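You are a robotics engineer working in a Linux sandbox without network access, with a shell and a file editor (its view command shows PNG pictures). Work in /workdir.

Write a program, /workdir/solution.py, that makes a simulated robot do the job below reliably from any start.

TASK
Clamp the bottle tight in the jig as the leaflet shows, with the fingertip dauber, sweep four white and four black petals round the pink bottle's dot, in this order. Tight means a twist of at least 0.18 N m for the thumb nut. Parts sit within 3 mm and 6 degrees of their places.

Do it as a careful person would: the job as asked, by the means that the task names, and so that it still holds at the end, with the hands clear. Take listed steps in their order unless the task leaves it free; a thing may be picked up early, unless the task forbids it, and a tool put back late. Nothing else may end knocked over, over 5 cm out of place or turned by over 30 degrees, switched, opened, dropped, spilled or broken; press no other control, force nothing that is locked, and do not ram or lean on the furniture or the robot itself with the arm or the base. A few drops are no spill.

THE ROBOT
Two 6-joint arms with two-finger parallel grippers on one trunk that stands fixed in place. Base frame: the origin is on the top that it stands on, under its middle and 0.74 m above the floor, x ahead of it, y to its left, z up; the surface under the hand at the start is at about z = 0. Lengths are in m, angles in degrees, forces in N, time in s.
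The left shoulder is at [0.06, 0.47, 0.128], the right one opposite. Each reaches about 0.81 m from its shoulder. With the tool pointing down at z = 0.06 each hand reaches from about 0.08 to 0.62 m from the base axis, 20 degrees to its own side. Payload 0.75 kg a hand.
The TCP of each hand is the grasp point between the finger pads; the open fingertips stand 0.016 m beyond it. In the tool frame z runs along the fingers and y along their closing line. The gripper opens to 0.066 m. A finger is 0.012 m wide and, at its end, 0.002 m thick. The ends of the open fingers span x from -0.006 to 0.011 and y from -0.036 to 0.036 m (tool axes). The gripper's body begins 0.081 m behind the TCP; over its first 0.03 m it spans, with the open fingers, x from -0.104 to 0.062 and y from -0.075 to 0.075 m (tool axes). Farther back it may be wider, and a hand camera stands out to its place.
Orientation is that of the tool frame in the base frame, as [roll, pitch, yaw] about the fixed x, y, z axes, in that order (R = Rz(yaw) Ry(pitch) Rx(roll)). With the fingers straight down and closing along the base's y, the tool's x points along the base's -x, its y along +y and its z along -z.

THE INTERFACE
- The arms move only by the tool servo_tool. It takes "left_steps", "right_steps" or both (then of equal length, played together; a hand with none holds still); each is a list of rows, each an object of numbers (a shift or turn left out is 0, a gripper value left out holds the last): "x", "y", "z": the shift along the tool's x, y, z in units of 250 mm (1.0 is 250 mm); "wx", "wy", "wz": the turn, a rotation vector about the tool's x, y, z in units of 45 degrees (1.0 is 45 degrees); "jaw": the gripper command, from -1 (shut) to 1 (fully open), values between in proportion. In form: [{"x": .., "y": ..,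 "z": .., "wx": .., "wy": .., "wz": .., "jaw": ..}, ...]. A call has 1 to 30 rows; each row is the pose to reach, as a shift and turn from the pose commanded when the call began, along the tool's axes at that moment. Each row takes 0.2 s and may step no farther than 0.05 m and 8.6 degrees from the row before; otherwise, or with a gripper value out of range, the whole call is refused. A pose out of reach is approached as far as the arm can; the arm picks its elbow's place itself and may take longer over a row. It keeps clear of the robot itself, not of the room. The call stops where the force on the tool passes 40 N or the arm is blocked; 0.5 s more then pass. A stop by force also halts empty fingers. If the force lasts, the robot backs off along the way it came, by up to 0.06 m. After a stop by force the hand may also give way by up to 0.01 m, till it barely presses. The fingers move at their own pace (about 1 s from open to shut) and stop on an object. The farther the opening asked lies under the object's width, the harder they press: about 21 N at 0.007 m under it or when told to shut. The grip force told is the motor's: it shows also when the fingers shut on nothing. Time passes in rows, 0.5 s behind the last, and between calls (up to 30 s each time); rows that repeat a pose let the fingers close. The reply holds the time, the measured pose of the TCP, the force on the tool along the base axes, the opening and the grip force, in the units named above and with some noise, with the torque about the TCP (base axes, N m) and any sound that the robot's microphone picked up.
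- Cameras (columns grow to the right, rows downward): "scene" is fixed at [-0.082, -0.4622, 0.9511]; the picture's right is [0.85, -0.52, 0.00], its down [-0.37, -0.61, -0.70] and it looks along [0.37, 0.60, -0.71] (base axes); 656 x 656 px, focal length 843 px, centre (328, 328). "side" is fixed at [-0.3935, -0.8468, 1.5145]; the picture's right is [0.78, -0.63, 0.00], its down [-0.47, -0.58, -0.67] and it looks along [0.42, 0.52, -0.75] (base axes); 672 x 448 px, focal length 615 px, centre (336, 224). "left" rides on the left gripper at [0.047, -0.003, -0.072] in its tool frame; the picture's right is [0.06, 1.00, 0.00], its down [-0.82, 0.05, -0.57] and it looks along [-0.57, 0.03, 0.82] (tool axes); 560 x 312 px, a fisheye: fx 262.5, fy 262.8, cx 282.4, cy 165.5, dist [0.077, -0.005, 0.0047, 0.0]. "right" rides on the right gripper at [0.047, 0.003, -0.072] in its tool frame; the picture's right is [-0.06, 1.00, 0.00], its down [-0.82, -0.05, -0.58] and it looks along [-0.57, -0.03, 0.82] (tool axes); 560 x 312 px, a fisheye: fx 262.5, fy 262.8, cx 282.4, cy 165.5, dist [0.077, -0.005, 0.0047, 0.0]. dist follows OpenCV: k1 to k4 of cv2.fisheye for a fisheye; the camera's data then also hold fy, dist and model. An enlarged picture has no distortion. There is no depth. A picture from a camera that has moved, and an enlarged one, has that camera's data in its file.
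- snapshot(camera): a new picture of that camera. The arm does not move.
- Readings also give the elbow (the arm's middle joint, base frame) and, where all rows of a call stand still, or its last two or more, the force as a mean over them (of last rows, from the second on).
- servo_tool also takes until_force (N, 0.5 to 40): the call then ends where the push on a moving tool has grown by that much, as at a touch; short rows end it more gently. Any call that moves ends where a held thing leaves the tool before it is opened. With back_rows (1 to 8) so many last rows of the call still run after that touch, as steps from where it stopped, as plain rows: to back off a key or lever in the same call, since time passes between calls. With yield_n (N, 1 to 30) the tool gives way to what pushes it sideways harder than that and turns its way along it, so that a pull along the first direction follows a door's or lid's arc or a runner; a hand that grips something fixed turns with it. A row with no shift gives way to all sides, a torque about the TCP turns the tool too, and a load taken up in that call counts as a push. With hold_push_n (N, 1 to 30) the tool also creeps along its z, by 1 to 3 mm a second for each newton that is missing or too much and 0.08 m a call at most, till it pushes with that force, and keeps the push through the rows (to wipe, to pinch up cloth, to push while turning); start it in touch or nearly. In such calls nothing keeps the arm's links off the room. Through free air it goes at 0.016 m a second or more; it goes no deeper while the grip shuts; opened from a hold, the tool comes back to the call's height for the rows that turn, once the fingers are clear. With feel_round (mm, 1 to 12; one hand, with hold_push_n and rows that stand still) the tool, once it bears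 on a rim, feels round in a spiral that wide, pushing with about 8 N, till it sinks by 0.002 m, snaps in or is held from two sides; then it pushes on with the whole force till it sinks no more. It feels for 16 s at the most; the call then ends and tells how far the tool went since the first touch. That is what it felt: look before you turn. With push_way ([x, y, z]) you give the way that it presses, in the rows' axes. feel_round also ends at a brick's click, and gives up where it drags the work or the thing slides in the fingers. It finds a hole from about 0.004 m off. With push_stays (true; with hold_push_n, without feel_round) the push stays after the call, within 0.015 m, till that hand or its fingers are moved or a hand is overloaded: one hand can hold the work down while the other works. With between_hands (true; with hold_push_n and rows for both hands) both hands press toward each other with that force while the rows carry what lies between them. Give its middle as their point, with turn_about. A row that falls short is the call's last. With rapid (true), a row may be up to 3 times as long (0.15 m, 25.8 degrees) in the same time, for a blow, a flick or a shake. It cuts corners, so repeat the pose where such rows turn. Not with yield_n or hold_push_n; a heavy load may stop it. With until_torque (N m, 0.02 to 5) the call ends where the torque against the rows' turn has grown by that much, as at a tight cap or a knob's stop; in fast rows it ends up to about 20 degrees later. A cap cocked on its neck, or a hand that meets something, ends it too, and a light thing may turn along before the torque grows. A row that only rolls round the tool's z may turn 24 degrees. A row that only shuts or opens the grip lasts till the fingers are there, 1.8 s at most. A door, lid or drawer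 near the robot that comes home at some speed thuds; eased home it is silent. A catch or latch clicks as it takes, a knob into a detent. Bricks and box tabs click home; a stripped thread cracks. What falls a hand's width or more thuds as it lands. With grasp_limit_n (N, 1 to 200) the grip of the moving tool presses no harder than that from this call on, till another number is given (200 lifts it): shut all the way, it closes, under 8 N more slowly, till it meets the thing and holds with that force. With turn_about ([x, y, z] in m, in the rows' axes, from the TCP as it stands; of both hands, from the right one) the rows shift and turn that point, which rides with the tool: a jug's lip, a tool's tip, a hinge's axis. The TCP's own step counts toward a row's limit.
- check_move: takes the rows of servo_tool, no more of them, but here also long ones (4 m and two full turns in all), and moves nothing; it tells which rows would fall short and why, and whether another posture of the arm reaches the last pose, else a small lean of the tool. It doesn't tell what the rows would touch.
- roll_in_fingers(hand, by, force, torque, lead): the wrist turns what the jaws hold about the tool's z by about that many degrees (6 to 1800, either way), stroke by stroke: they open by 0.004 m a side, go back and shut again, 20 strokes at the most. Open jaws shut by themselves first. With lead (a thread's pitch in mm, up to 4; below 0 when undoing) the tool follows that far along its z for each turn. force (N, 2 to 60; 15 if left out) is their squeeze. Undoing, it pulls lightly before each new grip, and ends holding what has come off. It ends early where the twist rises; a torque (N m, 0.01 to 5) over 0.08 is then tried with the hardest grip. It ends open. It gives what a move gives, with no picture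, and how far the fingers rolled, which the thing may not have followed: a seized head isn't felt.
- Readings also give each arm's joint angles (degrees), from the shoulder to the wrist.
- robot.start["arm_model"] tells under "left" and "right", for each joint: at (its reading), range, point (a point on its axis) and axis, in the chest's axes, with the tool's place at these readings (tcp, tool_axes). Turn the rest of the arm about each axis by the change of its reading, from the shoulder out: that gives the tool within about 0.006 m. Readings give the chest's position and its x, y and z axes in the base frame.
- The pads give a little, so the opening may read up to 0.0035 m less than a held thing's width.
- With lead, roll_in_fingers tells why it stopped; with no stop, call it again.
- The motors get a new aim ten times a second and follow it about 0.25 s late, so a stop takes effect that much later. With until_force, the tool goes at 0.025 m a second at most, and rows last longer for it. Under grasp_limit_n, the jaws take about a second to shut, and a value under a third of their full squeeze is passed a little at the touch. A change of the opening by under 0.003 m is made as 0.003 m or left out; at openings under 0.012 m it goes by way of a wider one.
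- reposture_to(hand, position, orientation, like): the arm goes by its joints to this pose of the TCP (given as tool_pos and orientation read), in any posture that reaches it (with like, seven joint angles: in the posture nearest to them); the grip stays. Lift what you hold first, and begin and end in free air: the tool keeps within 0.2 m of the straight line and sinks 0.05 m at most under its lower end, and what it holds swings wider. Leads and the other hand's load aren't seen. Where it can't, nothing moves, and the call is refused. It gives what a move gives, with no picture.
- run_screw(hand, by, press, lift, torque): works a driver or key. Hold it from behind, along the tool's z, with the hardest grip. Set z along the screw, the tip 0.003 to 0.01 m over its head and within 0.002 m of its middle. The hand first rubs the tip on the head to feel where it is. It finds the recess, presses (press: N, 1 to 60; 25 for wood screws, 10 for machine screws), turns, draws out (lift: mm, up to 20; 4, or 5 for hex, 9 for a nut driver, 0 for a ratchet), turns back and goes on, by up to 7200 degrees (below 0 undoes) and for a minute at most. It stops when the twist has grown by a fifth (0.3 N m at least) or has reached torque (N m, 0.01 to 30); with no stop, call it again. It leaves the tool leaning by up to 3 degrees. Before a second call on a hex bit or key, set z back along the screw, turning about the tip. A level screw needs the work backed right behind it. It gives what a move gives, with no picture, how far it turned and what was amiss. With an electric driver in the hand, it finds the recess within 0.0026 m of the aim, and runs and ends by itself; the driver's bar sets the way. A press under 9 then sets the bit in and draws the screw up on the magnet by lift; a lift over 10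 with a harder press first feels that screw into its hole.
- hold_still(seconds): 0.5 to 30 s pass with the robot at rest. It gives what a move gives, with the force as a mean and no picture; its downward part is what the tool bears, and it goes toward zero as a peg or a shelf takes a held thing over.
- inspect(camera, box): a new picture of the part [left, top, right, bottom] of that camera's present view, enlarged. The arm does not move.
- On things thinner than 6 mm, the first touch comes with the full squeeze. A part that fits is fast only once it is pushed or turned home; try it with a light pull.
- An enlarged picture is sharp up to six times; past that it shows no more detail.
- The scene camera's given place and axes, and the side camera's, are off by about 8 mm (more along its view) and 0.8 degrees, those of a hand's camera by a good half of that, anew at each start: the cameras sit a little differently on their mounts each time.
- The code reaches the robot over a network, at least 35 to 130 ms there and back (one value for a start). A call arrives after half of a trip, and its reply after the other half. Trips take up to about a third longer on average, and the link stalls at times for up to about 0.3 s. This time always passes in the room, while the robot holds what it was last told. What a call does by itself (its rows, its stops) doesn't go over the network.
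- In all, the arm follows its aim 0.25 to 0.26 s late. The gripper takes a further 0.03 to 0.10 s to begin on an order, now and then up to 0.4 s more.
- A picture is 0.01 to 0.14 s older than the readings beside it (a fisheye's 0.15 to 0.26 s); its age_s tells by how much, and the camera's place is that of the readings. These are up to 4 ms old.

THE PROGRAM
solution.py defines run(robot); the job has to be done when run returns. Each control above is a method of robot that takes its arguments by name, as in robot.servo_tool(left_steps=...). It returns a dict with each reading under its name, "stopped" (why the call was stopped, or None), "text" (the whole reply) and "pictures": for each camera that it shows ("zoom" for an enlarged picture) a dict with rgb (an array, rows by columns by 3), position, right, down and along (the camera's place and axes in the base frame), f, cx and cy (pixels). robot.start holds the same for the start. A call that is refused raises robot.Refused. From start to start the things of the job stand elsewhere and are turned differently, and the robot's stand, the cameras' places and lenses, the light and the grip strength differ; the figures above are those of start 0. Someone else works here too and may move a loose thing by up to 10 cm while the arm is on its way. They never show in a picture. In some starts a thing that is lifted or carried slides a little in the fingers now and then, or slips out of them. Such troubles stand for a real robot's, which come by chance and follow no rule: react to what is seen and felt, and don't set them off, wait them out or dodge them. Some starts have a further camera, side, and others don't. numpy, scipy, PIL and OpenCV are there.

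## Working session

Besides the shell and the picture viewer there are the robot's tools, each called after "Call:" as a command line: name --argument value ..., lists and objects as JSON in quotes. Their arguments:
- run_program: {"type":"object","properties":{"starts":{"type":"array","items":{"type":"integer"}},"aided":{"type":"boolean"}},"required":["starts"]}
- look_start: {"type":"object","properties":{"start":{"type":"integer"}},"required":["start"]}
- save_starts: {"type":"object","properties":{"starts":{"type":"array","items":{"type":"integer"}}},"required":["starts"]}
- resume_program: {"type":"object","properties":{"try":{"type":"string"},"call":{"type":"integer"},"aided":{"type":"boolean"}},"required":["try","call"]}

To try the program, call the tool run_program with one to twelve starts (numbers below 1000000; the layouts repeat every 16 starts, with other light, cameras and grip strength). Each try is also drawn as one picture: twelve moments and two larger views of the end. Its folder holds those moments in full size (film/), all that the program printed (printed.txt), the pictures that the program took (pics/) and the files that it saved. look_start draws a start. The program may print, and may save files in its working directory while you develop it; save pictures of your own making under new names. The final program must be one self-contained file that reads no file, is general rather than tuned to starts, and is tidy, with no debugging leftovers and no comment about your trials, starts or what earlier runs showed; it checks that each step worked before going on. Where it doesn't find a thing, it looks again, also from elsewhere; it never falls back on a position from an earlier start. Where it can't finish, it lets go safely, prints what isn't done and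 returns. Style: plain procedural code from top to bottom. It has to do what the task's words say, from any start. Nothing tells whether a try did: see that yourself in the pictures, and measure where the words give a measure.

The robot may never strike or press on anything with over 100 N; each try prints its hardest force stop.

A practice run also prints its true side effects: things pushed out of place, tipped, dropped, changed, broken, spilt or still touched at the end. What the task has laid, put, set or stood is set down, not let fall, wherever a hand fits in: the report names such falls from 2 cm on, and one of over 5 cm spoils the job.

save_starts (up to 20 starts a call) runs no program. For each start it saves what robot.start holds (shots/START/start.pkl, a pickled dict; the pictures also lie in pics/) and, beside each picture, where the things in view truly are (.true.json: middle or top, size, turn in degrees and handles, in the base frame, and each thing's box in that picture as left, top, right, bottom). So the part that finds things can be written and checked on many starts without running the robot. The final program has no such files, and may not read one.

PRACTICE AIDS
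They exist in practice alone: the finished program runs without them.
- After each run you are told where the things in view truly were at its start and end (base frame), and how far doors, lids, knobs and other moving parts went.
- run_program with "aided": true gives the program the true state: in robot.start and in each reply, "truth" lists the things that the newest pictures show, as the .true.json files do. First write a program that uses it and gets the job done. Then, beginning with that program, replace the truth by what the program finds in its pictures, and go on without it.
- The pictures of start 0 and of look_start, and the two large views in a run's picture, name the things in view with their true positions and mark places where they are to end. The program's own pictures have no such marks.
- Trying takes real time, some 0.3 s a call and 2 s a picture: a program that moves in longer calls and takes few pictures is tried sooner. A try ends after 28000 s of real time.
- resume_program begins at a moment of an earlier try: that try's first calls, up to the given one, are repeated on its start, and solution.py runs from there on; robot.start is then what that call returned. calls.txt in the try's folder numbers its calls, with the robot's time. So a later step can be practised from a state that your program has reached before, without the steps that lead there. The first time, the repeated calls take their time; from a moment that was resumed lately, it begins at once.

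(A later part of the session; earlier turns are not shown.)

```bash
cd /workdir && cat src/f_look.py src/g_find.py src/i_nuts.py src/k_main.py
```

```text
# ---------------------------------------------------------------- looking with a hand's camera

def finger_edges(opening):
    """The edges of the two fingers that the hand's camera sees, in the tool's frame."""
    lines = (((8.9, -0.1, 15.5), (-1, -0.1, 15.5), 0.6), ((-1, -0.1, 15.5), (-14, 3.5, -20), 1.5),
             ((8.9, 1.8, 15.5), (15.2, 15.6, -16), 1.5))
    return [stroke(*[(x, side * (opening / 2 + y), z) for x, y, z in (a, b)], pitch)
            for side in (1, -1) for a, b, pitch in lines]


def snapshot(arm):
    return prepare(arm["robot"].snapshot(camera=arm["side"])["pictures"][arm["side"]])


def enlarged(arm, wide, points, margin=12):
    """An enlarged picture of the part of the hand camera's view that holds these points."""
    pixels = project(wide, carry(inv(hand_pose(arm) @ arm["mount"]), points))
    rows, columns = wide["rgb"].shape[:2]
    low, high = (np.clip(end, 0, [columns, rows]) for end in (pixels.min(0), pixels.max(0)))
    half = np.clip((high - low).max() / 2 + margin, 50, 150)
    middle = np.clip((low + high) / 2, half, [columns - half, rows - half])
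    box = [int(value) for value in np.r_[middle - half, middle + half]]
    return prepare(arm["robot"].inspect(camera=arm["side"], box=box)["pictures"]["zoom"])


def own_blockers(arm, tool):
    """What hides the view from the hand itself: the fingers, and what they hold."""
    blockers = [placed(shape([], finger_solids(arm["opening"], 1.0)), tool)]
    if arm["load"]:
        blockers.append(placed(arm["load"]["shape"], tool @ arm["grip"]))
    return blockers


def find_mount(arm):
    """Finds the camera's place on the hand from how it sees the open and half-open fingers."""
    told = None
    for opening in (FULL_OPENING, 36.0, FULL_OPENING):
        set_opening(arm, opening, 4)
        wide = snapshot(arm)
        fingers = placed(shape(finger_edges(arm["opening"]), []), np.eye(4))
        if told is None:
            told, doubt = inv(arm["read"]) @ wide["told"], np.diag(spread(np.array([4, 4, 6]), 0.35) ** 2)
            A = transfer(told)
            arm["mount"] = inv(search(wide, told, fingers, [], A @ doubt @ A.T, 5000)) @ told
            arm["mount"] = pose(fit([wide], arm["mount"], [fingers], doubt=doubt)[:3, 3], told[:3, :3])
        near = enlarged(arm, wide, carry(hand_pose(arm), fingers["shape"]["edges"][:, :3]), 0)
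        arm["mount"] = fit([wide, near], arm["mount"], [fingers], doubt=doubt, reaches=(4, 3, 2, 2))
        doubt = wide["doubt"] + np.diag(spread(0.2, 0.05) ** 2)
    if fingers["match"] < 0.6:
        raise Failed("the %s camera does not make out its fingers" % arm["side"])


def camera_doubt(arm):
    A = transfer(inv(arm["mount"]))
    return A @ pose_doubt(arm) @ A.T


def sight_jig(arm, room, view, wide_search=False):
    """Finds the tool's true pose from the jig's edges, and adds it to the arm's calibration."""
    jig, tool = room["jig"], hand_pose(arm)
    camera, doubt = tool @ arm["mount"], camera_doubt(arm)
    others = [part for part in room["parts"] if part is not arm["load"]]
    if wide_search:
        A = transfer(inv(jig["pose"]) @ camera)
        seen = search(view, camera, jig, own_blockers(arm, tool) + others, A @ doubt @ A.T, 4000)
        camera = jig["pose"] @ inv(seen) @ camera
    camera = fit([view], camera, [jig], own_blockers(arm, camera @ inv(arm["mount"])) + others, 4 * doubt, (5, 3, 2, 2))
    debug("jig match %.2f of %d" % (jig["match"], jig["count"]), to_vector(inv(tool) @ camera @ inv(arm["mount"])) / spread(1, 1))
    if jig["match"] < 0.75 or jig["count"] < (200 if wide_search else 60):
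        return False
    A = transfer(arm["mount"])
    weight = np.linalg.cholesky(np.linalg.inv(A @ view["doubt"] @ A.T + np.diag(spread(0.5, 0.25) ** 2))).T
    arm["sightings"].append((arm["angles"], arm["read"], camera @ inv(arm["mount"]), weight))
    calibrate(arm)
    correct(arm, camera @ inv(arm["mount"]))
    return True


def sight_load(arm, room, view):
    """Finds how the held part sits between the fingers, in which it may have slid and swivelled."""
    blockers = own_blockers(arm, np.eye(4))[:1] + [placed(thing["shape"], inv(hand_pose(arm)) @ thing["pose"])
                                                   for thing in obstacles(arm, room)]
    doubts = [(0, (2.5, 0.7, 2.5), (1.5, 5, 1.5)), (0, (6, 1.5, 6), (10, 20, 4))]
    doubts += [(swivel, (10, 1.5, 10), (10, 45, 4)) for swivel in (0, 110, -110)]
    guesses = [placed(arm["load"]["shape"], TIPS @ turn("y", swivel) @ inv(TIPS) @ arm["grip"], mm, degrees, inv(arm["grip"]) @ TIPS)
               for swivel, mm, degrees in doubts]
    load = locate(view, arm["mount"], guesses[:2], blockers)
    if load["match"] < 0.6 or np.linalg.norm(to_vector(inv(arm["grip"]) @ load["pose"])[3:]) > 25 * DEG:
        load = locate(view, arm["mount"], guesses[1:], blockers)
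    debug("load match %.2f of %d" % (load["match"], load["count"]), gap(TIPS, load["pose"] @ inv(arm["grip"]) @ TIPS), arm["load"]["kind"]["name"], "tinge %.2f" % load["tinge"])
    keep("load", view, arm["mount"], [load], blockers)
    if load["match"] < 0.6 or arm["opening"] < EMPTY:
        raise Failed("the %s has slipped in the fingers" % arm["load"]["kind"]["name"])
    arm["grip"] = load["pose"]


def sight_part(arm, room, part, view, mm=6.0, degrees=5.0, tilt=0.7, rise=3.0, askew=False):
    """Finds a part near where it was last seen: tilted as it was or, with askew, perhaps not. Returns whether it is there."""
    tool = hand_pose(arm)
    blockers = own_blockers(arm, tool) + obstacles(arm, room, part)
    tilt, room_axes = 4.0 if has_fallen(part) else tilt, pose(R=part["pose"][:3, :3].T)
    guesses = [placed(part["shape"], part["pose"], (mm, mm, rise), (tilt, tilt, degrees), room_axes),
               placed(part["shape"], part["pose"], 8, 7)]
    seen = locate(view, tool @ arm["mount"], guesses[:1 + askew], blockers)
    debug(part["kind"]["name"], "match %.2f of %d" % (seen["match"], seen["count"]), gap(part["pose"], seen["pose"]), part["kind"]["name"], "tinge %.2f" % seen["tinge"])
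    keep("part", view, tool @ arm["mount"], [seen], blockers)
    if seen["match"] > 0.65:
        part["pose"] = seen["pose"]
    return seen["match"] > 0.65


def aimed(arm, point, distance, yaw, lean):
    """A tool pose that shows a point at this distance, in the part of the picture that the fingers leave free."""
    R = (turn("z", yaw) @ turn("y", lean) @ DOWN)[:3, :3]
    sight = arm["mount"][:3, :3] @ [0, -np.sin(16 * DEG), np.cos(16 * DEG)]
    return pose(np.asarray(point) - R @ (arm["mount"][:3, 3] + distance * sight), R)

# ---------------------------------------------------------------- finding the jig and calibrating on it

CELL = 0.003
MAP_X, MAP_Y = np.meshgrid(np.arange(-0.1, 0.8, CELL), np.arange(-0.8, 0.8, CELL))


def shown_at(view, image, points):
    """An image's values where these points of the room lie in its view, and which of them it shows."""
    points = carry(inv(view["camera"]), points)
    pixels = project(view, points)
    return sample(image, pixels), in_frame(view, pixels) & (unit(points)[..., 2] > 0.4) & (sample(view["open"], pixels) > 0)


def level(z):
    return np.stack([MAP_X, MAP_Y, np.full_like(MAP_X, z)], -1)


def share(views, images, points):
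    """The mean of the images' values at points, over the views that show them; a lone view counts less."""
    values, shown = map(np.array, zip(*[shown_at(view, image, points) for view, image in zip(views, images)]))
    return (values * shown).sum(0) / (shown.sum(0) + 0.3)


def find_flat(views, shape_of_thing, allowed=True):
    """The pose on the table at which the long edges of a flat thing's top suit the pictures best."""
    heights, counts = np.unique(shape_of_thing["edges"][:, 2], return_counts=True)
    edges = shape_of_thing["edges"][shape_of_thing["edges"][:, 2] == heights[counts.argmax()]][::4]
    laid_out = [shown_at(view, view["image"], level(edges[0, 2])) for view in views]
    maps = sum(edge_maps({"image": image}, 1) * shown for image, shown in laid_out) / (sum(shown for _, shown in laid_out) + 0.3)
    border = int(np.linalg.norm(edges[:, :2], axis=1).max() / CELL) + 2
    maps = np.pad(np.float32(maps * allowed), ((0, 0), (border, border), (border, border)))
    rows, columns = MAP_X.shape
    results = []
    for yaw in range(0, 360, 2):
        R = turn("z", yaw)[:3, :3]
        cells, along = np.round(edges[:, :3] @ R.T / CELL).astype(int) + border, edges[:, 3:] @ R.T
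        bins = np.round(np.arctan2(-along[:, 0], along[:, 1]) * 8 / np.pi).astype(int) % 8
        merit = sum(maps[k, v:v + rows, u:u + columns] for k, (u, v, _) in zip(bins, cells))
        best = np.unravel_index(merit.argmax(), merit.shape)
        results.append((merit[best], shift(MAP_X[best], MAP_Y[best]) @ turn("z", yaw)))
    return max(results, key=lambda result: result[0])[1]


def find_jig(robot):
    """The jig as one of the fixed cameras shows it."""
    for camera in [name for name in ("scene", "side") if name in robot.start["pictures"]] * 2:
        view = prepare(robot.snapshot(camera=camera)["pictures"][camera])
        jig = placed(jig_shape(), find_flat([view], jig_shape()), (30, 30, 0), (0, 0, 3))
        fit([view], view["told"], [jig], doubt=np.diag(spread(8, 0.8) ** 2))
        debug("jig by", camera, jig["match"], jig["pose"][:3, 3] / MM, heading(jig["pose"]))
        if jig["match"] > 0.55:
            return placed(jig["shape"], jig["pose"])
    raise Failed("the jig was not found")


def jig_views(arm, room):
    """Joint angles at which the hand is above the jig and sees many of its edges, each with their number."""
    jig, lens, rng, views = room["jig"], prepare(arm["robot"].start["pictures"][arm["side"]]), np.random.default_rng(0), []
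    for _ in range(250):
        point = carry(jig["pose"], [0, rng.uniform(-0.15, 0.15), 0.018])
        bearing = np.arctan2(*(point - arm["foot"])[1::-1]) / DEG
        tool = aimed(arm, point, rng.uniform(0.24, 0.36), bearing + rng.uniform(-120, 120), rng.uniform(-25, 25))
        tool = pose(tool[:3, 3]) @ turn("z", bearing) @ turn("y", rng.uniform(-15, 10)) @ turn("z", -bearing) @ pose(R=tool[:3, :3])
        above = carry(inv(jig["pose"]), tool[:3, 3])
        angles = angles_for(arm, tool) if abs(above[0]) < 0.11 and above[2] > 0.18 else None
        if angles is not None and angles[1] > -12:
            count = len(visible_edges(lens, tool @ arm["mount"], jig, own_blockers(arm, tool)))
            if count > 330:
                views.append((angles, count))
    return views


def calibrate_on_jig(arm, room):
    """Looks at the jig from many postures, each as unlike the earlier ones as can be."""
    views, visited = jig_views(arm, room), []
    debug(len(views), "jig views")
    while views and len(visited) < 14 and len(arm["sightings"]) < 7:
        if arm["sightings"]:
            merits = [min(np.linalg.norm((angles - other) * [1, 1, 1, 1, 1, 0.4]) for other in visited)
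                      for angles, _ in views]
        else:
            merits = [count for _, count in views]
        angles, _ = views.pop(int(np.argmax(merits)))
        for station in find_way(arm, room, angles):
            swing(arm, station)
        if not visited:
            find_mount(arm)
        visited.append(angles)
        view = snapshot(arm)
        sight_jig(arm, room, view, wide_search=True)
        record("calib", arm, view)
    debug("errors", arm["errors"])
    if len(arm["sightings"]) < 4:
        raise Failed("the %s camera does not make out the jig" % arm["side"])

# ---------------------------------------------------------------- the thumb nuts

WRIST_END = 160.0      # degrees either way; the last joint's angle falls as the tool turns clockwise
NUT_SEAT = 106.0
TIGHT, FIRM = 0.25, 0.32      # twists as read, in N m: the wrist's own friction adds about 0.05 to the nut's


def roll(arm, degrees, **options):
    """Turns the tool about its own axis, clockwise as seen from behind."""
    count = int(abs(degrees) / 23) + 1
    return play(arm, [{"wz": float(degrees * k / count / 45)} for k in range(1, count + 1)], **options)


def twist(arm):
    return -arm["read"][:3, 2] @ arm["reply"][arm["side"] + "_moment"]


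def over_nut(arm, nut, off_axis=0.0):
    """The upright tool, turned as it is now, with its fingertips beside a nut's rim."""
    turned_nut = pose(nut["pose"][:3, 3]) @ turn("z", heading(hand_pose(arm)))
    return turned_nut @ grip_pose(3.9 - off_axis, 5.5, 0)


def regrip(arm, room, nut, wrist, off_axis=0.0):
    """Opens the fingers round a nut on its stud, turns the wrist back to this angle and takes hold again."""
    set_opening(arm, 42, 2)
    settle(arm, over_nut(arm, nut), (2, 2, 2), 1.5)
    roll(arm, arm["angles"][5] - wrist)
    height = nut["pose"][2, 3]
    if not sight_part(arm, room, nut, snapshot(arm), 2, 0):
        raise Failed("the thumb nut is not seen on its stud")
    nut["pose"][2, 3] = (2 * height + nut["pose"][2, 3]) / 3
    settle(arm, over_nut(arm, nut, off_axis), (1, 1, 1.2), 1.0)
    set_opening(arm, 0, 2)
    if not 23 < arm["opening"] < 31:
        raise Failed("the fingers missed the thumb nut")


def come_to_nut(arm, room, nut):
    set_opening(arm, 42, 2)
    tool = min((nut["pose"] @ turn("z", yaw) @ grip_pose(3.9, 5.5, 0) for yaw in yaws_of(nut)),
               key=lambda T: crampedness(arm, room, obstacles(arm, room, nut), T, 42))
    travel(arm, room, shift(z=0.04) @ tool)
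    view = snapshot(arm)
    sight_jig(arm, room, view)
    if not sight_part(arm, room, nut, view, 2, 0):
        raise Failed("the thumb nut is not seen on its stud")
    settle(arm, shift(z=0.02) @ over_nut(arm, nut), (1.5, 1.5, 4), 1.0)
    glide(arm, over_nut(arm, nut), 8)


def run_down(arm, room, nut):
    """Turns a nut down its stud, stroke by stroke, until it bears on the clamp bar."""
    for _ in range(14):
        regrip(arm, room, nut, WRIST_END)
        stopped = roll(arm, arm["angles"][5] + WRIST_END, hold_push_n=3, until_torque=0.08)["stopped"]
        lower = nut["pose"][2, 3] - 1.25 * MM * (WRIST_END - arm["angles"][5]) / 360
        nut["pose"][2, 3] = max(lower, (NUT_SEAT - 0.5) * MM)
        debug("stroke to", arm["angles"][5], stopped, lower / MM, arm["reply"]["t"]);truth(arm["robot"], "nut")
        if stopped and lower < (NUT_SEAT + 3) * MM:
            return
    raise Failed("a thumb nut does not run down its stud")


def tighten(arm, room, nut):
    """Turns a nut on in small steps until the twist is firm, or is tight and the fingers give."""
    for attempt in range(4):
        regrip(arm, room, nut, float(np.clip(arm["angles"][5], -90, WRIST_END)), 2.5)
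        twists = [0.0]
        while len(twists) < 12 and np.mean(twists[-2:]) < FIRM:
            roll(arm, 3 if twists[-1] > 0.12 else 5)
            twists.append(twist(arm))
        debug("twists", np.array(twists));truth(arm["robot"], "nut")
        if np.convolve(twists, [0.5, 0.5]).max() >= (TIGHT if attempt else FIRM):
            return
    raise Failed("a thumb nut does not get tight")


def fasten(arm, room, nut):
    """Runs a nut down its stud, unless it is down already, and tightens it."""
    come_to_nut(arm, room, nut)
    if not nut.get("down"):
        run_down(arm, room, nut)
        nut["down"] = True
    tighten(arm, room, nut)
    set_opening(arm, 42, 2)
    draw_back(arm, (STUD_TOP + 25) * MM)

# ---------------------------------------------------------------- the job

# For each arm: where it looks from, and what it looks for.
DUTIES = {"left": (NEAR_FAN + FAR_FAN[::-1], ((BOTTLE, 1), (STOP, 2), (SADDLE, 2), (BAR, 1), (REST, 1), (NUT, 2))),
          "right": (FAR_FAN, ((HANDLE, 1),))}
# Petals: the paint, the distance from the dot in mm, and the angles at which the arc starts and ends.
PETALS = [("white", 15.3, *ends) for ends in ((-5, 95), (185, 85), (175, 275), (5, -95))]
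PETALS += [("black", 13.3, *ends) for ends in ((-50, 50), (130, 230), (140, 40), (220, 320))]


def get_clear(arm, room):
    """After a failed step: finds out whether the hand still holds its part, and draws it away from the work."""
    note(arm, arm["robot"].hold_still(seconds=1.0))
    if arm["load"] and arm["opening"] < EMPTY:
        lost, arm["load"] = arm["load"], None
        astray = np.linalg.norm((hand_pose(arm) @ arm["grip"] - lost["pose"])[:2, 3]) > 0.02
        if lost["kind"] is DAUBER or (astray and lost["kind"] is not BOTTLE):
            forget(room, lost)
    if arm["load"]:
        glide(arm, shift(z=0.015) @ hand_pose(arm), 5)
        sight_load(arm, room, snapshot(arm))
    else:
        set_opening(arm, max(arm["opening"] + 10, 30), 3)
        if hand_pose(arm)[2, 3] < 0.17:
            glide(arm, hand_pose(arm) @ shift(z=-0.03), 8)
    rise_clear(arm, room)


def persist(arm, room, step, *arguments):
    """Does a step; where it fails, gets clear, looks over the table again and starts it anew."""
    for attempt in range(6):
        try:
            if attempt:
                get_clear(arm, room)
                if not arm["load"] and room["walls"]:
                    find_loose(arm, room, *DUTIES[arm["side"]], upset=True)
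            mark(step, arguments, attempt)
            return step(arm, room, *arguments)
        except Failed as failure:
            print("Trouble:", failure)
            trouble = failure
    raise trouble


def put_down(arm, room):
    """Ends an arm's work safely: stands whatever it holds on the table, and goes home."""
    get_clear(arm, room)
    if arm["load"]:
        if arm["load"]["kind"] is DAUBER:
            put_dauber_back(arm, room)
        elif arm["load"]["kind"] is BOTTLE:
            lay_bottle(arm, room)
        else:
            set_aside(arm, room)
    go_home(arm, room)


def survey(left, right, room):
    """Calibrates both arms on the jig, and finds the walls, the rack and the loose parts."""
    persist(right, room, calibrate_on_jig)
    views = persist(right, room, look_round, DUTIES["right"][0])
    persist(right, room, go_home)
    persist(left, room, calibrate_on_jig)
    left_views = persist(left, room, look_round, DUTIES["left"][0])
    room["walls"] = find_walls(left_views + views)
    room["racks"] = find_rack(left, room, left_views)
    persist(left, room, find_loose, *DUTIES["left"], left_views)


def find_tools(arm, room):
    """Finds the dauber and the paints on the palette."""
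    views = find_loose(arm, room, *DUTIES["right"])
    room["paints"] = find_paints(views, arm["foot"] + [0.35, 0.2, 0], 0.35)
    if not room["paints"]:
        room["paints"] = find_paints(look_round(arm, room, FAR_FAN, -10), arm["foot"] + [0.35, 0.2, 0], 0.35)
    if not room["paints"]:
        raise Failed("the palette is not found")


def run(robot):
    robot = Counter(robot)
    left, right = new_arm(robot, "left"), new_arm(robot, "right")
    room = {"jig": None, "racks": [], "parts": [], "walls": [], "paints": None, "dot": None}
    STATE.update(robot=robot, left=left, right=right, room=room)
    to_do = ["saddles", "end stops", "neck rest", "bottle", "clamp bar", "thumb nuts", "white petals", "black petals",
             "dauber back in its block"]
    arm = None
    try:
        room["jig"] = find_jig(robot)
        survey(left, right, room)
        arm = left
        for y in (-105, -15):
            persist(arm, room, fit_part, SADDLE, (0, y, SLOT_FLOOR), 12)
        to_do.remove("saddles")
        for y in (-154, 154):
            persist(arm, room, fit_part, STOP, (0, y, SLOT_FLOOR), 12)
        to_do.remove("end stops")
        persist(arm, room, fit_part, REST, (0, 90, PLATE), 105)
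        to_do.remove("neck rest")
        persist(arm, room, fit_bottle)
        to_do.remove("bottle")
        persist(arm, room, fit_part, BAR, (0, 90, 92), 31)
        to_do.remove("clamp bar")
        nuts = []
        for x, y in STUDS[::-1]:
            nuts.append(persist(arm, room, fit_part, NUT, (x, y, 113), 10))
            persist(arm, room, fasten, nuts[-1])
        persist(arm, room, fasten, nuts[0])
        to_do.remove("thumb nuts")
        persist(arm, room, go_home)

        arm = right
        persist(arm, room, find_tools)
        for paint in ("white", "black"):
            for petal in PETALS:
                if petal[0] == paint and not any(persist(arm, room, paint_petal, *petal) for _ in range(2)):
                    print("A %s petal is swept, but hardly shows." % paint)
            to_do.remove(paint + " petals")
        persist(arm, room, put_dauber_back)
        to_do.remove("dauber back in its block")
        persist(arm, room, go_home)
        print("The bottle is clamped and the petals are painted.")
    except Failed as failure:
        print("Stopped: %s. Not done: %s." % (failure, ", ".join(to_do) or "going home"))
        for _ in range(3 if arm else 0):
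            try:
                put_down(arm, room)
                break
            except Failed as further:
                print("Trouble:", further)
    finally:
        finish(robot)
```

```bash
cd /workdir && cat src/c_vision.py src/g_survey.py
```

```text
# ---------------------------------------------------------------- pictures and edge fitting

def prepare(picture):
    """A picture's lens data, with a smoothed copy in which edges count by their contrast."""
    view = dict(picture)
    view["image"] = cv2.GaussianBlur(np.log(picture["rgb"].astype(np.float32) + 20), (0, 0), 0.7)
    view["told"] = pose(picture["position"],
                        Rotation.from_matrix(np.c_[picture["right"], picture["down"], picture["along"]]).as_matrix())
    view["camera"], view["open"] = view["told"], np.ones(picture["rgb"].shape[:2], np.uint8)
    return view


def project(view, points):
    """Pixels of points given in the camera's frame."""
    x, y, z = points[..., 0], points[..., 1], points[..., 2]
    if view.get("model") == "fisheye":
        r = np.maximum(np.hypot(x, y), 1e-9)
        angle = np.minimum(np.arctan2(r, z), 1.5)
        scale = angle * np.polyval(np.r_[view["dist"][::-1], 1], angle ** 2) / r
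    else:
        scale = 1 / np.maximum(z, 1e-3)
    return np.stack([view["cx"] + view["f"] * x * scale, view["cy"] + view.get("fy", view["f"]) * y * scale], -1)


def in_frame(view, pixels, margin=3):
    rows, columns = view["rgb"].shape[:2]
    return ((pixels >= margin) & (pixels <= [columns - 1 - margin, rows - 1 - margin])).all(-1)


def sample(image, pixels):
    flat = pixels.reshape(len(pixels), -1, 2).astype(np.float32)
    values = cv2.remap(image, flat, None, cv2.INTER_LINEAR, borderMode=cv2.BORDER_REPLICATE)
    return values.reshape(pixels.shape[:-1] + image.shape[2:])


def hidden(eye, points, things):
    """Which points lie behind a solid of these things, seen from the eye."""
    covered = np.zeros(len(points), bool)
    for thing in things:
        back = inv(thing["pose"])
        start, ends = carry(back, eye), carry(back, points)
        for body in thing["shape"]["solids"]:
            planes = body["planes"]
            gap = planes[:, :3] @ start + planes[:, 3]
            rate = (ends - start) @ planes[:, :3].T
            crossing = -gap / np.where(np.abs(rate) < 1e-12, 1e-12, rate)
            enter = np.where(rate < 0, crossing, 0).max(1)
            leave = np.where(rate >= 0, crossing, 1).min(1)
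            covered |= enter < leave
    return covered


def outline(thing, eye):
    """Points and directions, in the thing's frame, of its edges and of its round parts' contours."""
    eye = carry(inv(thing["pose"]), eye)
    rows = [thing["shape"]["edges"]]
    for origin, axis, s, r, slope in thing["shape"]["lathes"]:
        along = (eye - origin) @ axis
        across = eye - origin - along * axis
        toward, aside = unit(across), np.cross(axis, unit(across))
        cosine = (r + slope * (along - s)) / max(np.linalg.norm(across), 1e-6)
        seen = np.abs(cosine) < 0.95
        for side in (1, -1):
            out = np.outer(cosine[seen], toward) + side * np.outer(np.sqrt(1 - cosine[seen] ** 2), aside)
            points = origin + np.outer(s[seen], axis) + r[seen, None] * out
            rows.append(np.c_[points, unit(np.cross(out - np.outer(slope[seen], axis), eye - points))])
    return np.concatenate(rows)


def traces(view, relative, edges):
    """Pixels and unit normals of edge points; relative is their thing's pose in the camera's frame."""
    points = carry(relative, edges[:, :3])
    pixels = project(view, points)
    along = project(view, points + 1e-4 * edges[:, 3:] @ relative[:3, :3].T) - pixels
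    return pixels, unit(along[:, ::-1] * [1, -1])


def visible_edges(view, camera, thing, blockers):
    edges = outline(thing, camera[:3, 3])
    points = carry(thing["pose"], edges[:, :3])
    sight = unit(points - camera[:3, 3])
    keep = in_frame(view, project(view, carry(inv(camera), points))) & (sight @ camera[:3, 2] > 0.3)
    keep &= np.abs((sight * (edges[:, 3:] @ thing["pose"][:3, :3].T)).sum(1)) < 0.995
    edges, points = edges[keep], points[keep]
    return edges[~hidden(camera[:3, 3], points, [thing] + [b for b in blockers if b is not thing])]


def tinted(colours, tint):
    """How surely, from 0 to 1, these logarithmic colours are of a tint."""
    return np.clip(0.5 + (colours @ np.float32(tint[0]) - tint[1]) / 0.12, 0, 1)


def nearest_steps(view, pixels, normals, reach, tint=None):
    """For each point, the distance along its normal to the likeliest colour step, and its strength.

    With a tint, steps that have it on one side are preferred.
    """
    offsets = np.arange(-reach - 1.5, reach + 1.6, 0.5)
    tangents = normals[:, ::-1] * [1, -1]
    lines = pixels[:, None] + offsets[:, None] * normals[:, None]
    profile = sum(sample(view["image"], lines + k * tangents[:, None]) for k in (-2, -1, 0, 1, 2)) / 5
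    slope = np.linalg.norm(profile[:, 4:] - profile[:, :-4], axis=-1)
    middle, before, after = slope[:, 1:-1], slope[:, :-2], slope[:, 2:]
    places = offsets[3:-3] + 0.25 * (after - before) / np.maximum(2 * middle - before - after, 1e-6)
    peaks = (middle >= before) & (middle > after)
    merit = np.where(peaks, np.sqrt(np.minimum(middle, 0.8)) * np.exp(-0.5 * (offsets[3:-3] / (0.8 * reach)) ** 2), 0)
    if tint:
        own = tinted(profile, tint)
        merit *= 0.25 + 0.75 * np.maximum(own[:, :-6], own[:, 6:])
    best = merit.argmax(1)[:, None]
    strength = np.take_along_axis(np.where(peaks, middle, 0), best, 1)[:, 0]
    return np.where(strength > 0, np.take_along_axis(places, best, 1)[:, 0], 0), strength


def edge_rates(view, relative, edges, normals):
    """How far the edge points move along their normals as their thing shifts and turns in its own frame."""
    points = carry(relative, edges[:, :3])
    base = project(view, points)
    push = np.stack([((project(view, points + 1e-5 * axis) - base) * normals).sum(1) / 1e-5
                     for axis in relative[:3, :3].T], 1)
    return np.c_[push, np.cross(edges[:, :3], push)]


def transfer(T):
    """Carries a small shift and turn from the frame at T to the frame that T is given in."""
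    A = np.zeros((6, 6))
    A[:3, :3] = A[3:, 3:] = T[:3, :3]
    A[:3, 3:] = np.cross(T[:3, 3], T[:3, :3].T).T
    return A


def fit(views, camera, things, blockers=(), doubt=None, reaches=(8, 5, 3, 2, 2)):
    """Moves the camera and the things until the things' edges lie on the pictures' colour steps.

    The views share one camera. doubt is the covariance of its pose (None: it is fixed); a thing's
    "doubt" tells how far it may be from its "guess". Each thing gets a new "pose", its "match"
    (the share of its edges that were found) and their "count". Returns the camera's pose.
    """
    first, size = camera, 6 * (len(things) + 1)
    finest = min(view["f"] for view in views)
    for reach in reaches:
        found = []
        for view in views:
            span = min(reach * (view["f"] / finest if reach > 2 else 1), 30)
            for k, thing in enumerate(things):
                edges = visible_edges(view, camera, thing, list(things) + list(blockers))
                if len(edges):
                    pixels, normals = traces(view, inv(camera) @ thing["pose"], edges)
                    offsets, strength = nearest_steps(view, pixels, normals, span, thing["shape"]["tint"])
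                    crowding = np.minimum(1, view["f"] / 400) if len(views) > 1 else 1
                    found.append((view, k, edges, normals, pixels + offsets[:, None] * normals,
                                  crowding * np.clip((strength - 0.04) / 0.15, 0, 1), span))
        for _ in range(3):
            H, g = np.zeros((size, size)), np.zeros(size)
            H[:6, :6] = np.linalg.inv(np.eye(6) * 1e-14 + (0 if doubt is None else doubt))
            g[:6] = -H[:6, :6] @ to_vector(inv(first) @ camera)
            for k, thing in enumerate(things):
                own = slice(6 * k + 6, 6 * k + 12)
                H[own, own] = np.linalg.inv(np.eye(6) * 1e-14 + thing["doubt"])
                g[own] = -H[own, own] @ to_vector(inv(thing["guess"]) @ thing["pose"])
                thing["count"], thing["hits"] = 0, 0
            for view, k, edges, normals, targets, trust, span in found:
                relative = inv(camera) @ things[k]["pose"]
                miss = ((targets - project(view, carry(relative, edges[:, :3]))) * normals).sum(1)
                scale = max(0.35 * span, 0.7)
                weight = trust / (1 + (miss / scale) ** 2) ** 2 / (2 * scale) ** 2
                J = np.zeros((len(edges), size))
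                J[:, 6 * k + 6:6 * k + 12] = edge_rates(view, relative, edges, normals)
                J[:, :6] = -J[:, 6 * k + 6:6 * k + 12] @ transfer(inv(relative))
                H += J.T @ (J * weight[:, None])
                g += J.T @ (weight * miss)
                things[k]["count"] += len(edges)
                things[k]["hits"] += ((trust > 0.1) & (np.abs(miss) < 1.2 + 0.0008 * view["f"])).sum()
            step = np.linalg.solve(H, g)
            camera = camera @ from_vector(step[:6])
            for k, thing in enumerate(things):
                thing["pose"] = thing["pose"] @ from_vector(step[6 * k + 6:6 * k + 12])
    for thing in things:
        thing["match"] = thing["hits"] / max(thing["count"], 1)
    views[0]["doubt"] = np.linalg.inv(H)[:6, :6]
    return camera


def edge_maps(view, slack):
    """For eight edge directions, how strong an edge of that direction lies within slack pixels."""
    dx, dy = (cv2.Sobel(view["image"], cv2.CV_32F, *order) / 4 for order in ((1, 0), (0, 1)))
    total = np.sqrt((dx ** 2 + dy ** 2).sum(-1)) + 1e-6
    disc = cv2.getStructuringElement(cv2.MORPH_ELLIPSE, (2 * slack + 1, 2 * slack + 1))
    maps = []
    for angle in np.arange(8) * np.pi / 8:
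        part = np.linalg.norm(dx * np.cos(angle) + dy * np.sin(angle), axis=-1) / total
        strength = (np.clip((total - 0.06) / 0.25, 0, 1) * part ** 10).astype(np.float32)
        maps.append(cv2.GaussianBlur(cv2.dilate(strength, disc), (0, 0), 0.5 * slack + 0.3))
    return np.stack(maps)


def agreement(view, maps, relatives, edges):
    """Mean edge strength under a thing's edges, for many poses of it in the camera's frame."""
    points = np.einsum("kij,nj->kni", relatives[:, :3, :3], edges[:, :3]) + relatives[:, None, :3, 3]
    pixels = project(view, points)
    along = project(view, points + 1e-3 * np.einsum("kij,nj->kni", relatives[:, :3, :3], edges[:, 3:])) - pixels
    bins = np.round(np.arctan2(-along[..., 0], along[..., 1]) * 8 / np.pi).astype(int) % 8
    inside = in_frame(view, pixels, 1)
    u, v = np.round(np.where(inside[..., None], pixels, 0)).astype(int).transpose(2, 0, 1)
    return np.where(inside, maps[bins, v, u], 0.15).mean(1)


def scatter(T, covariance, count, rng):
    """Poses drawn at random round T, with this covariance in T's own frame."""
    steps = rng.multivariate_normal(np.zeros(6), covariance, count, method="eigh")
    moves = np.tile(np.eye(4), (count, 1, 1))
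    moves[:, :3, :3], moves[:, :3, 3] = Rotation.from_rotvec(steps[:, 3:]).as_matrix(), steps[:, :3]
    return T @ moves


def climb(first, covariance, merit, count):
    """The pose of the highest merit round a first one, by ever narrower random tries; merit gets them and a slack."""
    rng, seeds = np.random.default_rng(0), first[None]
    for slack, narrowing in ((5, 1.1), (3, 0.35), (2, 0.15), (1, 0.06)):
        tries = np.concatenate([seeds] + [scatter(T, covariance * narrowing ** 2, count // len(seeds), rng)
                                          for T in seeds])
        seeds = tries[np.argsort(-merit(tries, slack))[:12]]
    return seeds[0]


def search(view, camera, thing, blockers, covariance, count=2500):
    """The pose of a thing that suits the picture's edges best, within a covariance round its pose."""
    edges = visible_edges(view, camera, thing, blockers)
    if len(edges) < 10:
        return thing["pose"]
    edges, precision = edges[::1 + len(edges) // 160], np.linalg.inv(covariance + np.eye(6) * 1e-10)

    def merit(tries, slack):
        away = inv(thing["pose"]) @ tries
        away = np.c_[away[:, :3, 3], Rotation.from_matrix(away[:, :3, :3]).as_rotvec()]
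        return agreement(view, edge_maps(view, slack), inv(camera) @ tries, edges) - 0.002 * ((away @ precision) * away).sum(1)

    return climb(thing["pose"], covariance, merit, count)


def placed(form, T, mm=0.0, degrees=0.0, pivot=np.eye(4)):
    """A thing of this form, believed to be at T within so many millimetres and degrees, in the axes of its pivot."""
    A = transfer(pivot)
    return {"shape": form, "pose": T, "guess": T, "doubt": A @ np.diag(spread(np.array(mm), np.array(degrees)) ** 2) @ A.T}


def tinge(view, camera, thing, blockers):
    """The share of a thing's edges that have its tint, if it has one, on either side."""
    edges, tint = visible_edges(view, camera, thing, blockers), thing["shape"]["tint"]
    if not tint or not len(edges):
        return 1.0
    pixels, normals = traces(view, inv(camera) @ thing["pose"], edges)
    return np.max([tinted(sample(view["image"], pixels + side * normals), tint) for side in (2, -2)], 0).mean()


def locate(view, camera, guesses, blockers):
    """Searches a picture for a thing within ever wider doubts, until it is plainly found.

    Each guess is the thing with one such doubt. Returns the one whose fit explains the most edges.
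    """
    best, most = guesses[0], 0
    for thing in guesses:
        wide = np.trace(thing["doubt"][3:, 3:]) > (9 * DEG) ** 2 or np.trace(thing["doubt"][:3, :3]) > (15 * MM) ** 2
        thing["pose"] = search(view, camera, thing, blockers, thing["doubt"], 4000 if wide else 1000)
        fit([view], camera, [thing], blockers, reaches=(4, 3, 2, 2))
        thing["tinge"] = tinge(view, camera, thing, blockers)  # debug
        if thing["count"] <= 20 or tinge(view, camera, thing, blockers) < 0.4:
            thing["match"] = 0.0
        elif 2 * thing["hits"] - thing["count"] > 1.1 * most:
            best, most = thing, 2 * thing["hits"] - thing["count"]
        if len(guesses) > 1 and guesses[0]["match"] <= 0.87: debug("      located %.2f of %d" % (thing["match"], thing["count"]))  # debug
        if best["match"] > 0.87:
            break
    return best

# ---------------------------------------------------------------- surveying the table

# Places to look from: degrees inward from straight ahead of an arm's foot, distance from it, and the hand's lean.
NEAR_FAN = ((82, 0.27, 25), (62, 0.27, 25), (42, 0.27, 25), (22, 0.27, 25), (2, 0.27, 25))
FAR_FAN = ((5, 0.39, 10), (16, 0.4, -10), (28, 0.41, 10), (42, 0.41, -10), (52, 0.42, 10))


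def blot(view, image, thing):
    """Clears the pixels of an image that a thing takes up in the view."""
    for body in thing["shape"]["solids"]:
        pixels = project(view, carry(inv(view["camera"]) @ thing["pose"], skin([body], 5)))
        cv2.fillConvexPoly(image, cv2.convexHull(pixels.round().astype(np.int32)), 0)


def with_tones(arm, view):
    """Adds to a hand camera's view where it truly was, what the hand hides, and its colours beside the wood's."""
    view["camera"], view["blockers"] = hand_pose(arm) @ arm["mount"], own_blockers(arm, hand_pose(arm))
    for blocker in view["blockers"]:
        blot(view, view["open"], blocker)
    tones = view["image"] @ np.float32([[1 / 3, 1, 0], [1 / 3, -1, 1], [1 / 3, 0, -1]])
    warm = (view["open"] > 0) & (tones[..., 2] > 0) & (np.abs(tones[..., 1] + tones[..., 2] - 0.6) < 0.3)
    view["tones"] = tones - np.median(tones[warm], 0)
    return view


def of_colour(view, colour):
    """How surely, from 0 to 1, each pixel lies within a colour's ranges."""
    low, high = np.float32(colour).T
    return np.clip(0.5 + np.minimum(view["tones"] - low, high - view["tones"]) / np.float32([0.2, 0.06, 0.06]), 0, 1).min(-1)


def of_sort(view, sort):
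    """How surely, from 0 to 1, each pixel has the looks of a sort of part.

    The neck rest, unlike broad shadows on the wood, is darker than what lies round it. The bottle may be burnt out to white.
    """
    image = of_colour(view, sort["colour"])
    if sort is REST:
        return image * np.clip(cv2.morphologyEx(view["tones"][..., 0], cv2.MORPH_BLACKHAT, np.ones((71, 71))) / 0.15 - 1, 0, 1)
    return np.maximum(image, np.float32(0.7) * (view["rgb"][..., 2] > 245)) if sort is BOTTLE else image


def look_round(arm, room, fan, aside=0.0):
    """Views of the table from a fan of high places; aside, in degrees, gives other places than the usual ones."""
    views, inward = [], -np.sign(arm["foot"][1])
    for bearing, radius, lean in fan:
        place = pose(arm["foot"] + arm["errors"][10:] * MM) @ turn("z", inward * (bearing + aside))
        travel(arm, room, place @ shift(radius, 0, 0.25) @ turn("z", -2 * inward * aside) @ turn("y", lean) @ DOWN)
        view = snapshot(arm)
        sight_jig(arm, room, view)
        views.append(with_tones(arm, view))
        record("survey", arm, views[-1], jig=room["jig"]["pose"], foot=arm["foot"])
    return views


def find_walls(views):
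    """The robot's trunk, and, from where the wood ends in something pale, the wall at the left and the cards at the back."""
    paper, wood = (share(views, [of_colour(view, colour) for view in views], level(0)) for colour in (PAPER, WOOD))
    votes = paper - 3 * (wood > 0.5)
    back, left = (np.cumsum(np.flip(votes, axis), axis) for axis in (1, 0))
    walled = left.max(0) > 20
    wall = np.median(MAP_Y[::-1, 0][left.argmax(0)][walled]) / MM if walled.sum() > 30 else 900.0
    solids = [block((-600, 1000), (wall - margin, 1000), (z, 1000)) for margin, z in ((0, -10), (47, 250))]
    solids.append(solid([(x, y, z) for x, z in ((70, -10), (70, 90), (0, 400), (-300, -10), (-300, 400)) for y in (-70, 70)]))
    ys = MAP_Y[:, 0] / MM
    feet = np.where((back.max(1) > 5) & (ys < wall - 10), MAP_X[0, ::-1][back.argmax(1)], MAP_X.max()) / MM
    feet, first = grey_opening(median_filter(feet, 9), 61), 0
    for k in range(8, len(feet)):
        if k == len(feet) - 1 or (k - first >= 8 and np.ptp(feet[first:k + 1]) > 7):
            foot = feet[first:k].min() - 2
            solids.append(solid([(x, y, z) for x, z in ((foot, 0), (foot + 65, 280), (1000, 0), (1000, 280))
                                 for y in (ys[first] - 3, ys[k] + 3)]))
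            first = k
    return [placed(shape([], solids), np.eye(4))]


def refine(views, thing, blockers):
    """Fits a standing thing's edges in each view that shows it, and takes their middle. Returns how many views agree."""
    poses = []
    for view in views:
        camera, hiding = view["camera"], view["blockers"] + blockers
        seen = placed(thing["shape"], thing["pose"], (7, 7, 0), (1, 1, 5))
        facing_eye = ~hidden(camera[:3, 3], carry(seen["pose"], outline(seen, camera[:3, 3])[:, :3]), [seen])
        if len(visible_edges(view, camera, seen, hiding)) > 0.7 * facing_eye.sum():
            if locate(view, camera, [seen], hiding)["match"] > 0.75:
                poses.append(to_vector(inv(thing["pose"]) @ seen["pose"]))
    if not poses:
        return 0
    middle = np.median(poses, 0)
    thing["pose"] = thing["pose"] @ from_vector(middle * [1, 1, 0, 0, 0, 1])
    return (np.linalg.norm((poses - middle)[:, :3], axis=1) < 4 * MM).sum()


def covers(thing, points, margin):
    """Which points lie over a thing, within a margin."""
    corners = carry(thing["pose"], np.concatenate([body["corners"] for body in thing["shape"]["solids"]]))
    sides = ConvexHull(corners[:, :2]).equations
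    return (points[..., :2] @ sides[:, :2].T + sides[:, 2]).max(-1) < margin


def find_rack(arm, room, views):
    rack = placed(rack_shape(), find_flat(views, rack_shape(), open_table(arm, room)))
    return [rack] if refine(views, rack, []) else []


def open_table(arm, room, with_jig=False):
    """The cells of the map that are ahead of the robot, within an arm's reach and not behind a wall."""
    cells = level(0.001)
    away = np.linalg.norm(cells - arm["foot"] - arm["errors"][10:] * MM, axis=-1)
    free = (MAP_X > 0) & (away > 0.115) & (away < 0.6)
    free &= with_jig | ~covers(room["jig"], cells, 0.004)
    for body in room["walls"][0]["shape"]["solids"]:
        free &= (cells @ body["planes"][:, :3].T + body["planes"][:, 3]).max(-1) > 0
    return free


def on_floor(room, T):
    """A pose over the table, raised where the rack or the jig's plate lies under it."""
    floors = [(rack, RACK_FLOOR) for rack in room["racks"]] + [(room["jig"], PLATE)]
    return shift(z=sum(height * MM for thing, height in floors if covers(thing, T[:3, 3], 0))) @ T


def find_posture(views, part, spot, coloured, blockers):
    """The merit and the pose of a part near a spot: its present one, or a posture whose edges and colour suit the views better.

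    coloured tells, for many poses, how much of the part lies on its colour.
    """
    views = [view for view in views if shown_at(view, view["open"], spot[None, None, :3, 3])[1].all()]
    maps = {slack: [edge_maps(view, min(slack, 3)) for view in views] for slack in (5, 3, 2, 1)}
    sort = part["kind"]
    size = np.linalg.norm(np.ptp(sort["skin"], axis=0)) / MM

    def edges_at(T):
        return [visible_edges(view, view["camera"], placed(sort["shape"], T), view["blockers"] + blockers) for view in views]

    def merit(tries, slack, edges):
        agreeing = sum(len(seen) * (agreement(view, strengths, inv(view["camera"]) @ tries, seen[::1 + len(seen) // 60]) - 0.45)
                       for view, strengths, seen in zip(views, maps[slack], edges) if len(seen))
        return 0.15 + agreeing / usual_count + 0.5 * coloured(tries)

    usual_count = sum(map(len, edges_at(spot))) + 1
    results = [(merit(part["pose"][None], 1, edges_at(part["pose"]))[0], part["pose"])]
    for rank, posture in enumerate(sort["postures"]):
        rise, tilt = (size / 25, size / 12) if rank else (0, 0)
        seeds = np.array([climb(spot @ turn("z", yaw), np.diag(spread(np.array([size / 6, size / 6, rise]), np.array([0, 0, 17])) ** 2),
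                                lambda tries, _: coloured(tries @ posture), 120) for yaw in range(0, 360, 45)])
        colours = coloured(seeds @ posture)
        for T in seeds[colours > colours.max() - 0.08]:
            edges = edges_at(T @ posture)
            T = climb(T, np.diag(spread(np.array([4, 4, rise]), np.array([tilt, tilt, 10])) ** 2),
                      lambda tries, slack: merit(tries @ posture, slack, edges), 240) @ posture
            results.append((merit(T[None], 1, edges_at(T))[0], T))
    return max(results, key=lambda result: result[0])


def find_parts(arm, room, views, sort, count, any_posture, with_jig):
    """Up to so many parts of a sort: the places where the views agree on its colour and on its edges."""
    images = [of_sort(view, sort) for view in views]
    points = sort["skin"][np.random.default_rng(0).permutation(len(sort["skin"]))[:70]]
    size, table, found = np.linalg.norm(points[:, :2], axis=1).max(), open_table(arm, room, with_jig), []
    heights = [sort["postures"][0][2, 3] + np.percentile(points[:, 2], 70)] + [0.012] * any_posture + [0.03] * with_jig
    for (view, image), part in product(zip(views, images), room["parts"]):
        if part["kind"] is sort:
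            blot(view, image, part)

    def coloured(tries, _=None, points=points):
        return share(views, images, points @ tries[:, :3, :3].transpose(0, 2, 1) + tries[:, None, :3, 3]).mean(1)

    while len(found) < count + 9 and sum(score > 0.75 for score, _ in found) < count:
        evidence = table * np.max([cv2.GaussianBlur(layer, (0, 0), 1.5) - cv2.GaussianBlur(layer, (0, 0), size / CELL + 3)
                                   for layer in (share(views, images, level(z)) for z in heights)], 0)
        cell = np.unravel_index(evidence.argmax(), evidence.shape)
        if evidence[cell] < 0.15:
            break
        spot = shift(MAP_X[cell], MAP_Y[cell])
        T = climb(spot @ sort["postures"][0], np.diag([size / 2, size / 2, 0, 0, 0, 2]) ** 2, coloured, 700)
        part = {**placed(sort["shape"], on_floor(room, T)), "kind": sort}
        agreeing = refine(views, part, room["parts"]) if coloured(part["pose"][None])[0] > 0.3 else 0
        score = coloured(part["pose"][None])[0] + (0.1 * min(agreeing, 3) if agreeing else -0.18)
        if any_posture:
            score, T = find_posture(views, part, on_floor(room, spot), coloured, room["parts"])
            boss_up = sort is NUT and T[2, 2] > 0.9 and coloured(T[None], points=ring(0, 0, 17, 5.8)[:, :3])[0] < 0.4
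            part["pose"] = T @ shift(z=17 * MM) @ turn("y", 180) if boss_up else T
        found.append((score, part))
        debug("   ", sort["name"], where(room, part["pose"]), "peak %.2f score %.2f" % (evidence[cell], score))
        table &= ~covers(part, level(0), 0.005) & (np.hypot(MAP_X - MAP_X[cell], MAP_Y - MAP_Y[cell]) > max(0.015, size / 3))
        for view, image in zip(views, images) if score > 0.4 else ():
            blot(view, image, part)
    return [part for score, part in sorted(found, key=lambda entry: -entry[0])[:count] if score > 0.5]


def find_paints(views, middle, reach):
    """The palette's big white and big black blob of paint within reach of a place, or None."""
    x, y = np.meshgrid(*[np.arange(-reach, reach, MM) + centre for centre in middle[:2]])
    cells, peaks = np.stack([x, y, np.full_like(x, 12 * MM)], -1), []
    for colour, radius in ((WHITE, 9.5), (BLACK, 7)):
        seen = share(views, [of_colour(view, colour) for view in views], cells)
        round_spot = cv2.GaussianBlur(seen, (0, 0), 0.6 * radius) - cv2.GaussianBlur(seen, (0, 0), 1.2 * radius)
        tops = (round_spot == cv2.dilate(round_spot, np.ones((11, 11)))) & (round_spot > 0.12)
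        peaks.append(list(zip(round_spot[tops], cells[tops])))
    pairs = [(white * black, {"white": a, "black": b}) for (white, a), (black, b) in product(*peaks)
             if 0.044 < np.linalg.norm(a - b) < 0.058 and white * black > 0.07]
    debug("    paints", [(round(float(v), 3), p["white"][:2] / MM, p["black"][:2] / MM) for v, p in sorted(pairs, key=lambda pair: -pair[0])[:3]])
    return max(pairs, key=lambda pair: pair[0])[1] if pairs else None


def find_loose(arm, room, fan, needed, views=(), upset=False):
    """Finds anew the needed parts that are not in the jig; where some are missing, looks from other places too.

    After an upset, parts may have fallen over, also on the jig's plate. Returns the views.
    """
    kept = [part for part in room["parts"] if part is arm["load"] or not any(part["kind"] is sort for sort, _ in needed)
            or (covers(room["jig"], part["pose"][:3, 3], 0) and not has_fallen(part))]
    views = list(views)
    for aside in (0, 10):
        if aside or not views:
            views += look_round(arm, room, fan, aside)
        room["parts"], missing = list(kept), 0
        for sort, count in needed:
            count -= sum(part["kind"] is sort for part in kept)
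            any_posture = upset and bool(sort["holds"])
            found = find_parts(arm, room, views, sort, count, any_posture, any_posture and aside > 0) if count else []
            room["parts"] += found
            missing += count - len(found)
        if not missing:
            break
    return views


def loose(room, sort):
    """The parts of a sort that are not yet fitted."""
    parts = [part for part in room["parts"] if part["kind"] is sort and not part.get("fitted")]
    if not parts:
        raise Failed("the %s is not found" % sort["name"])
    return parts


def forget(room, part):
    room["parts"] = [other for other in room["parts"] if other is not part]
```

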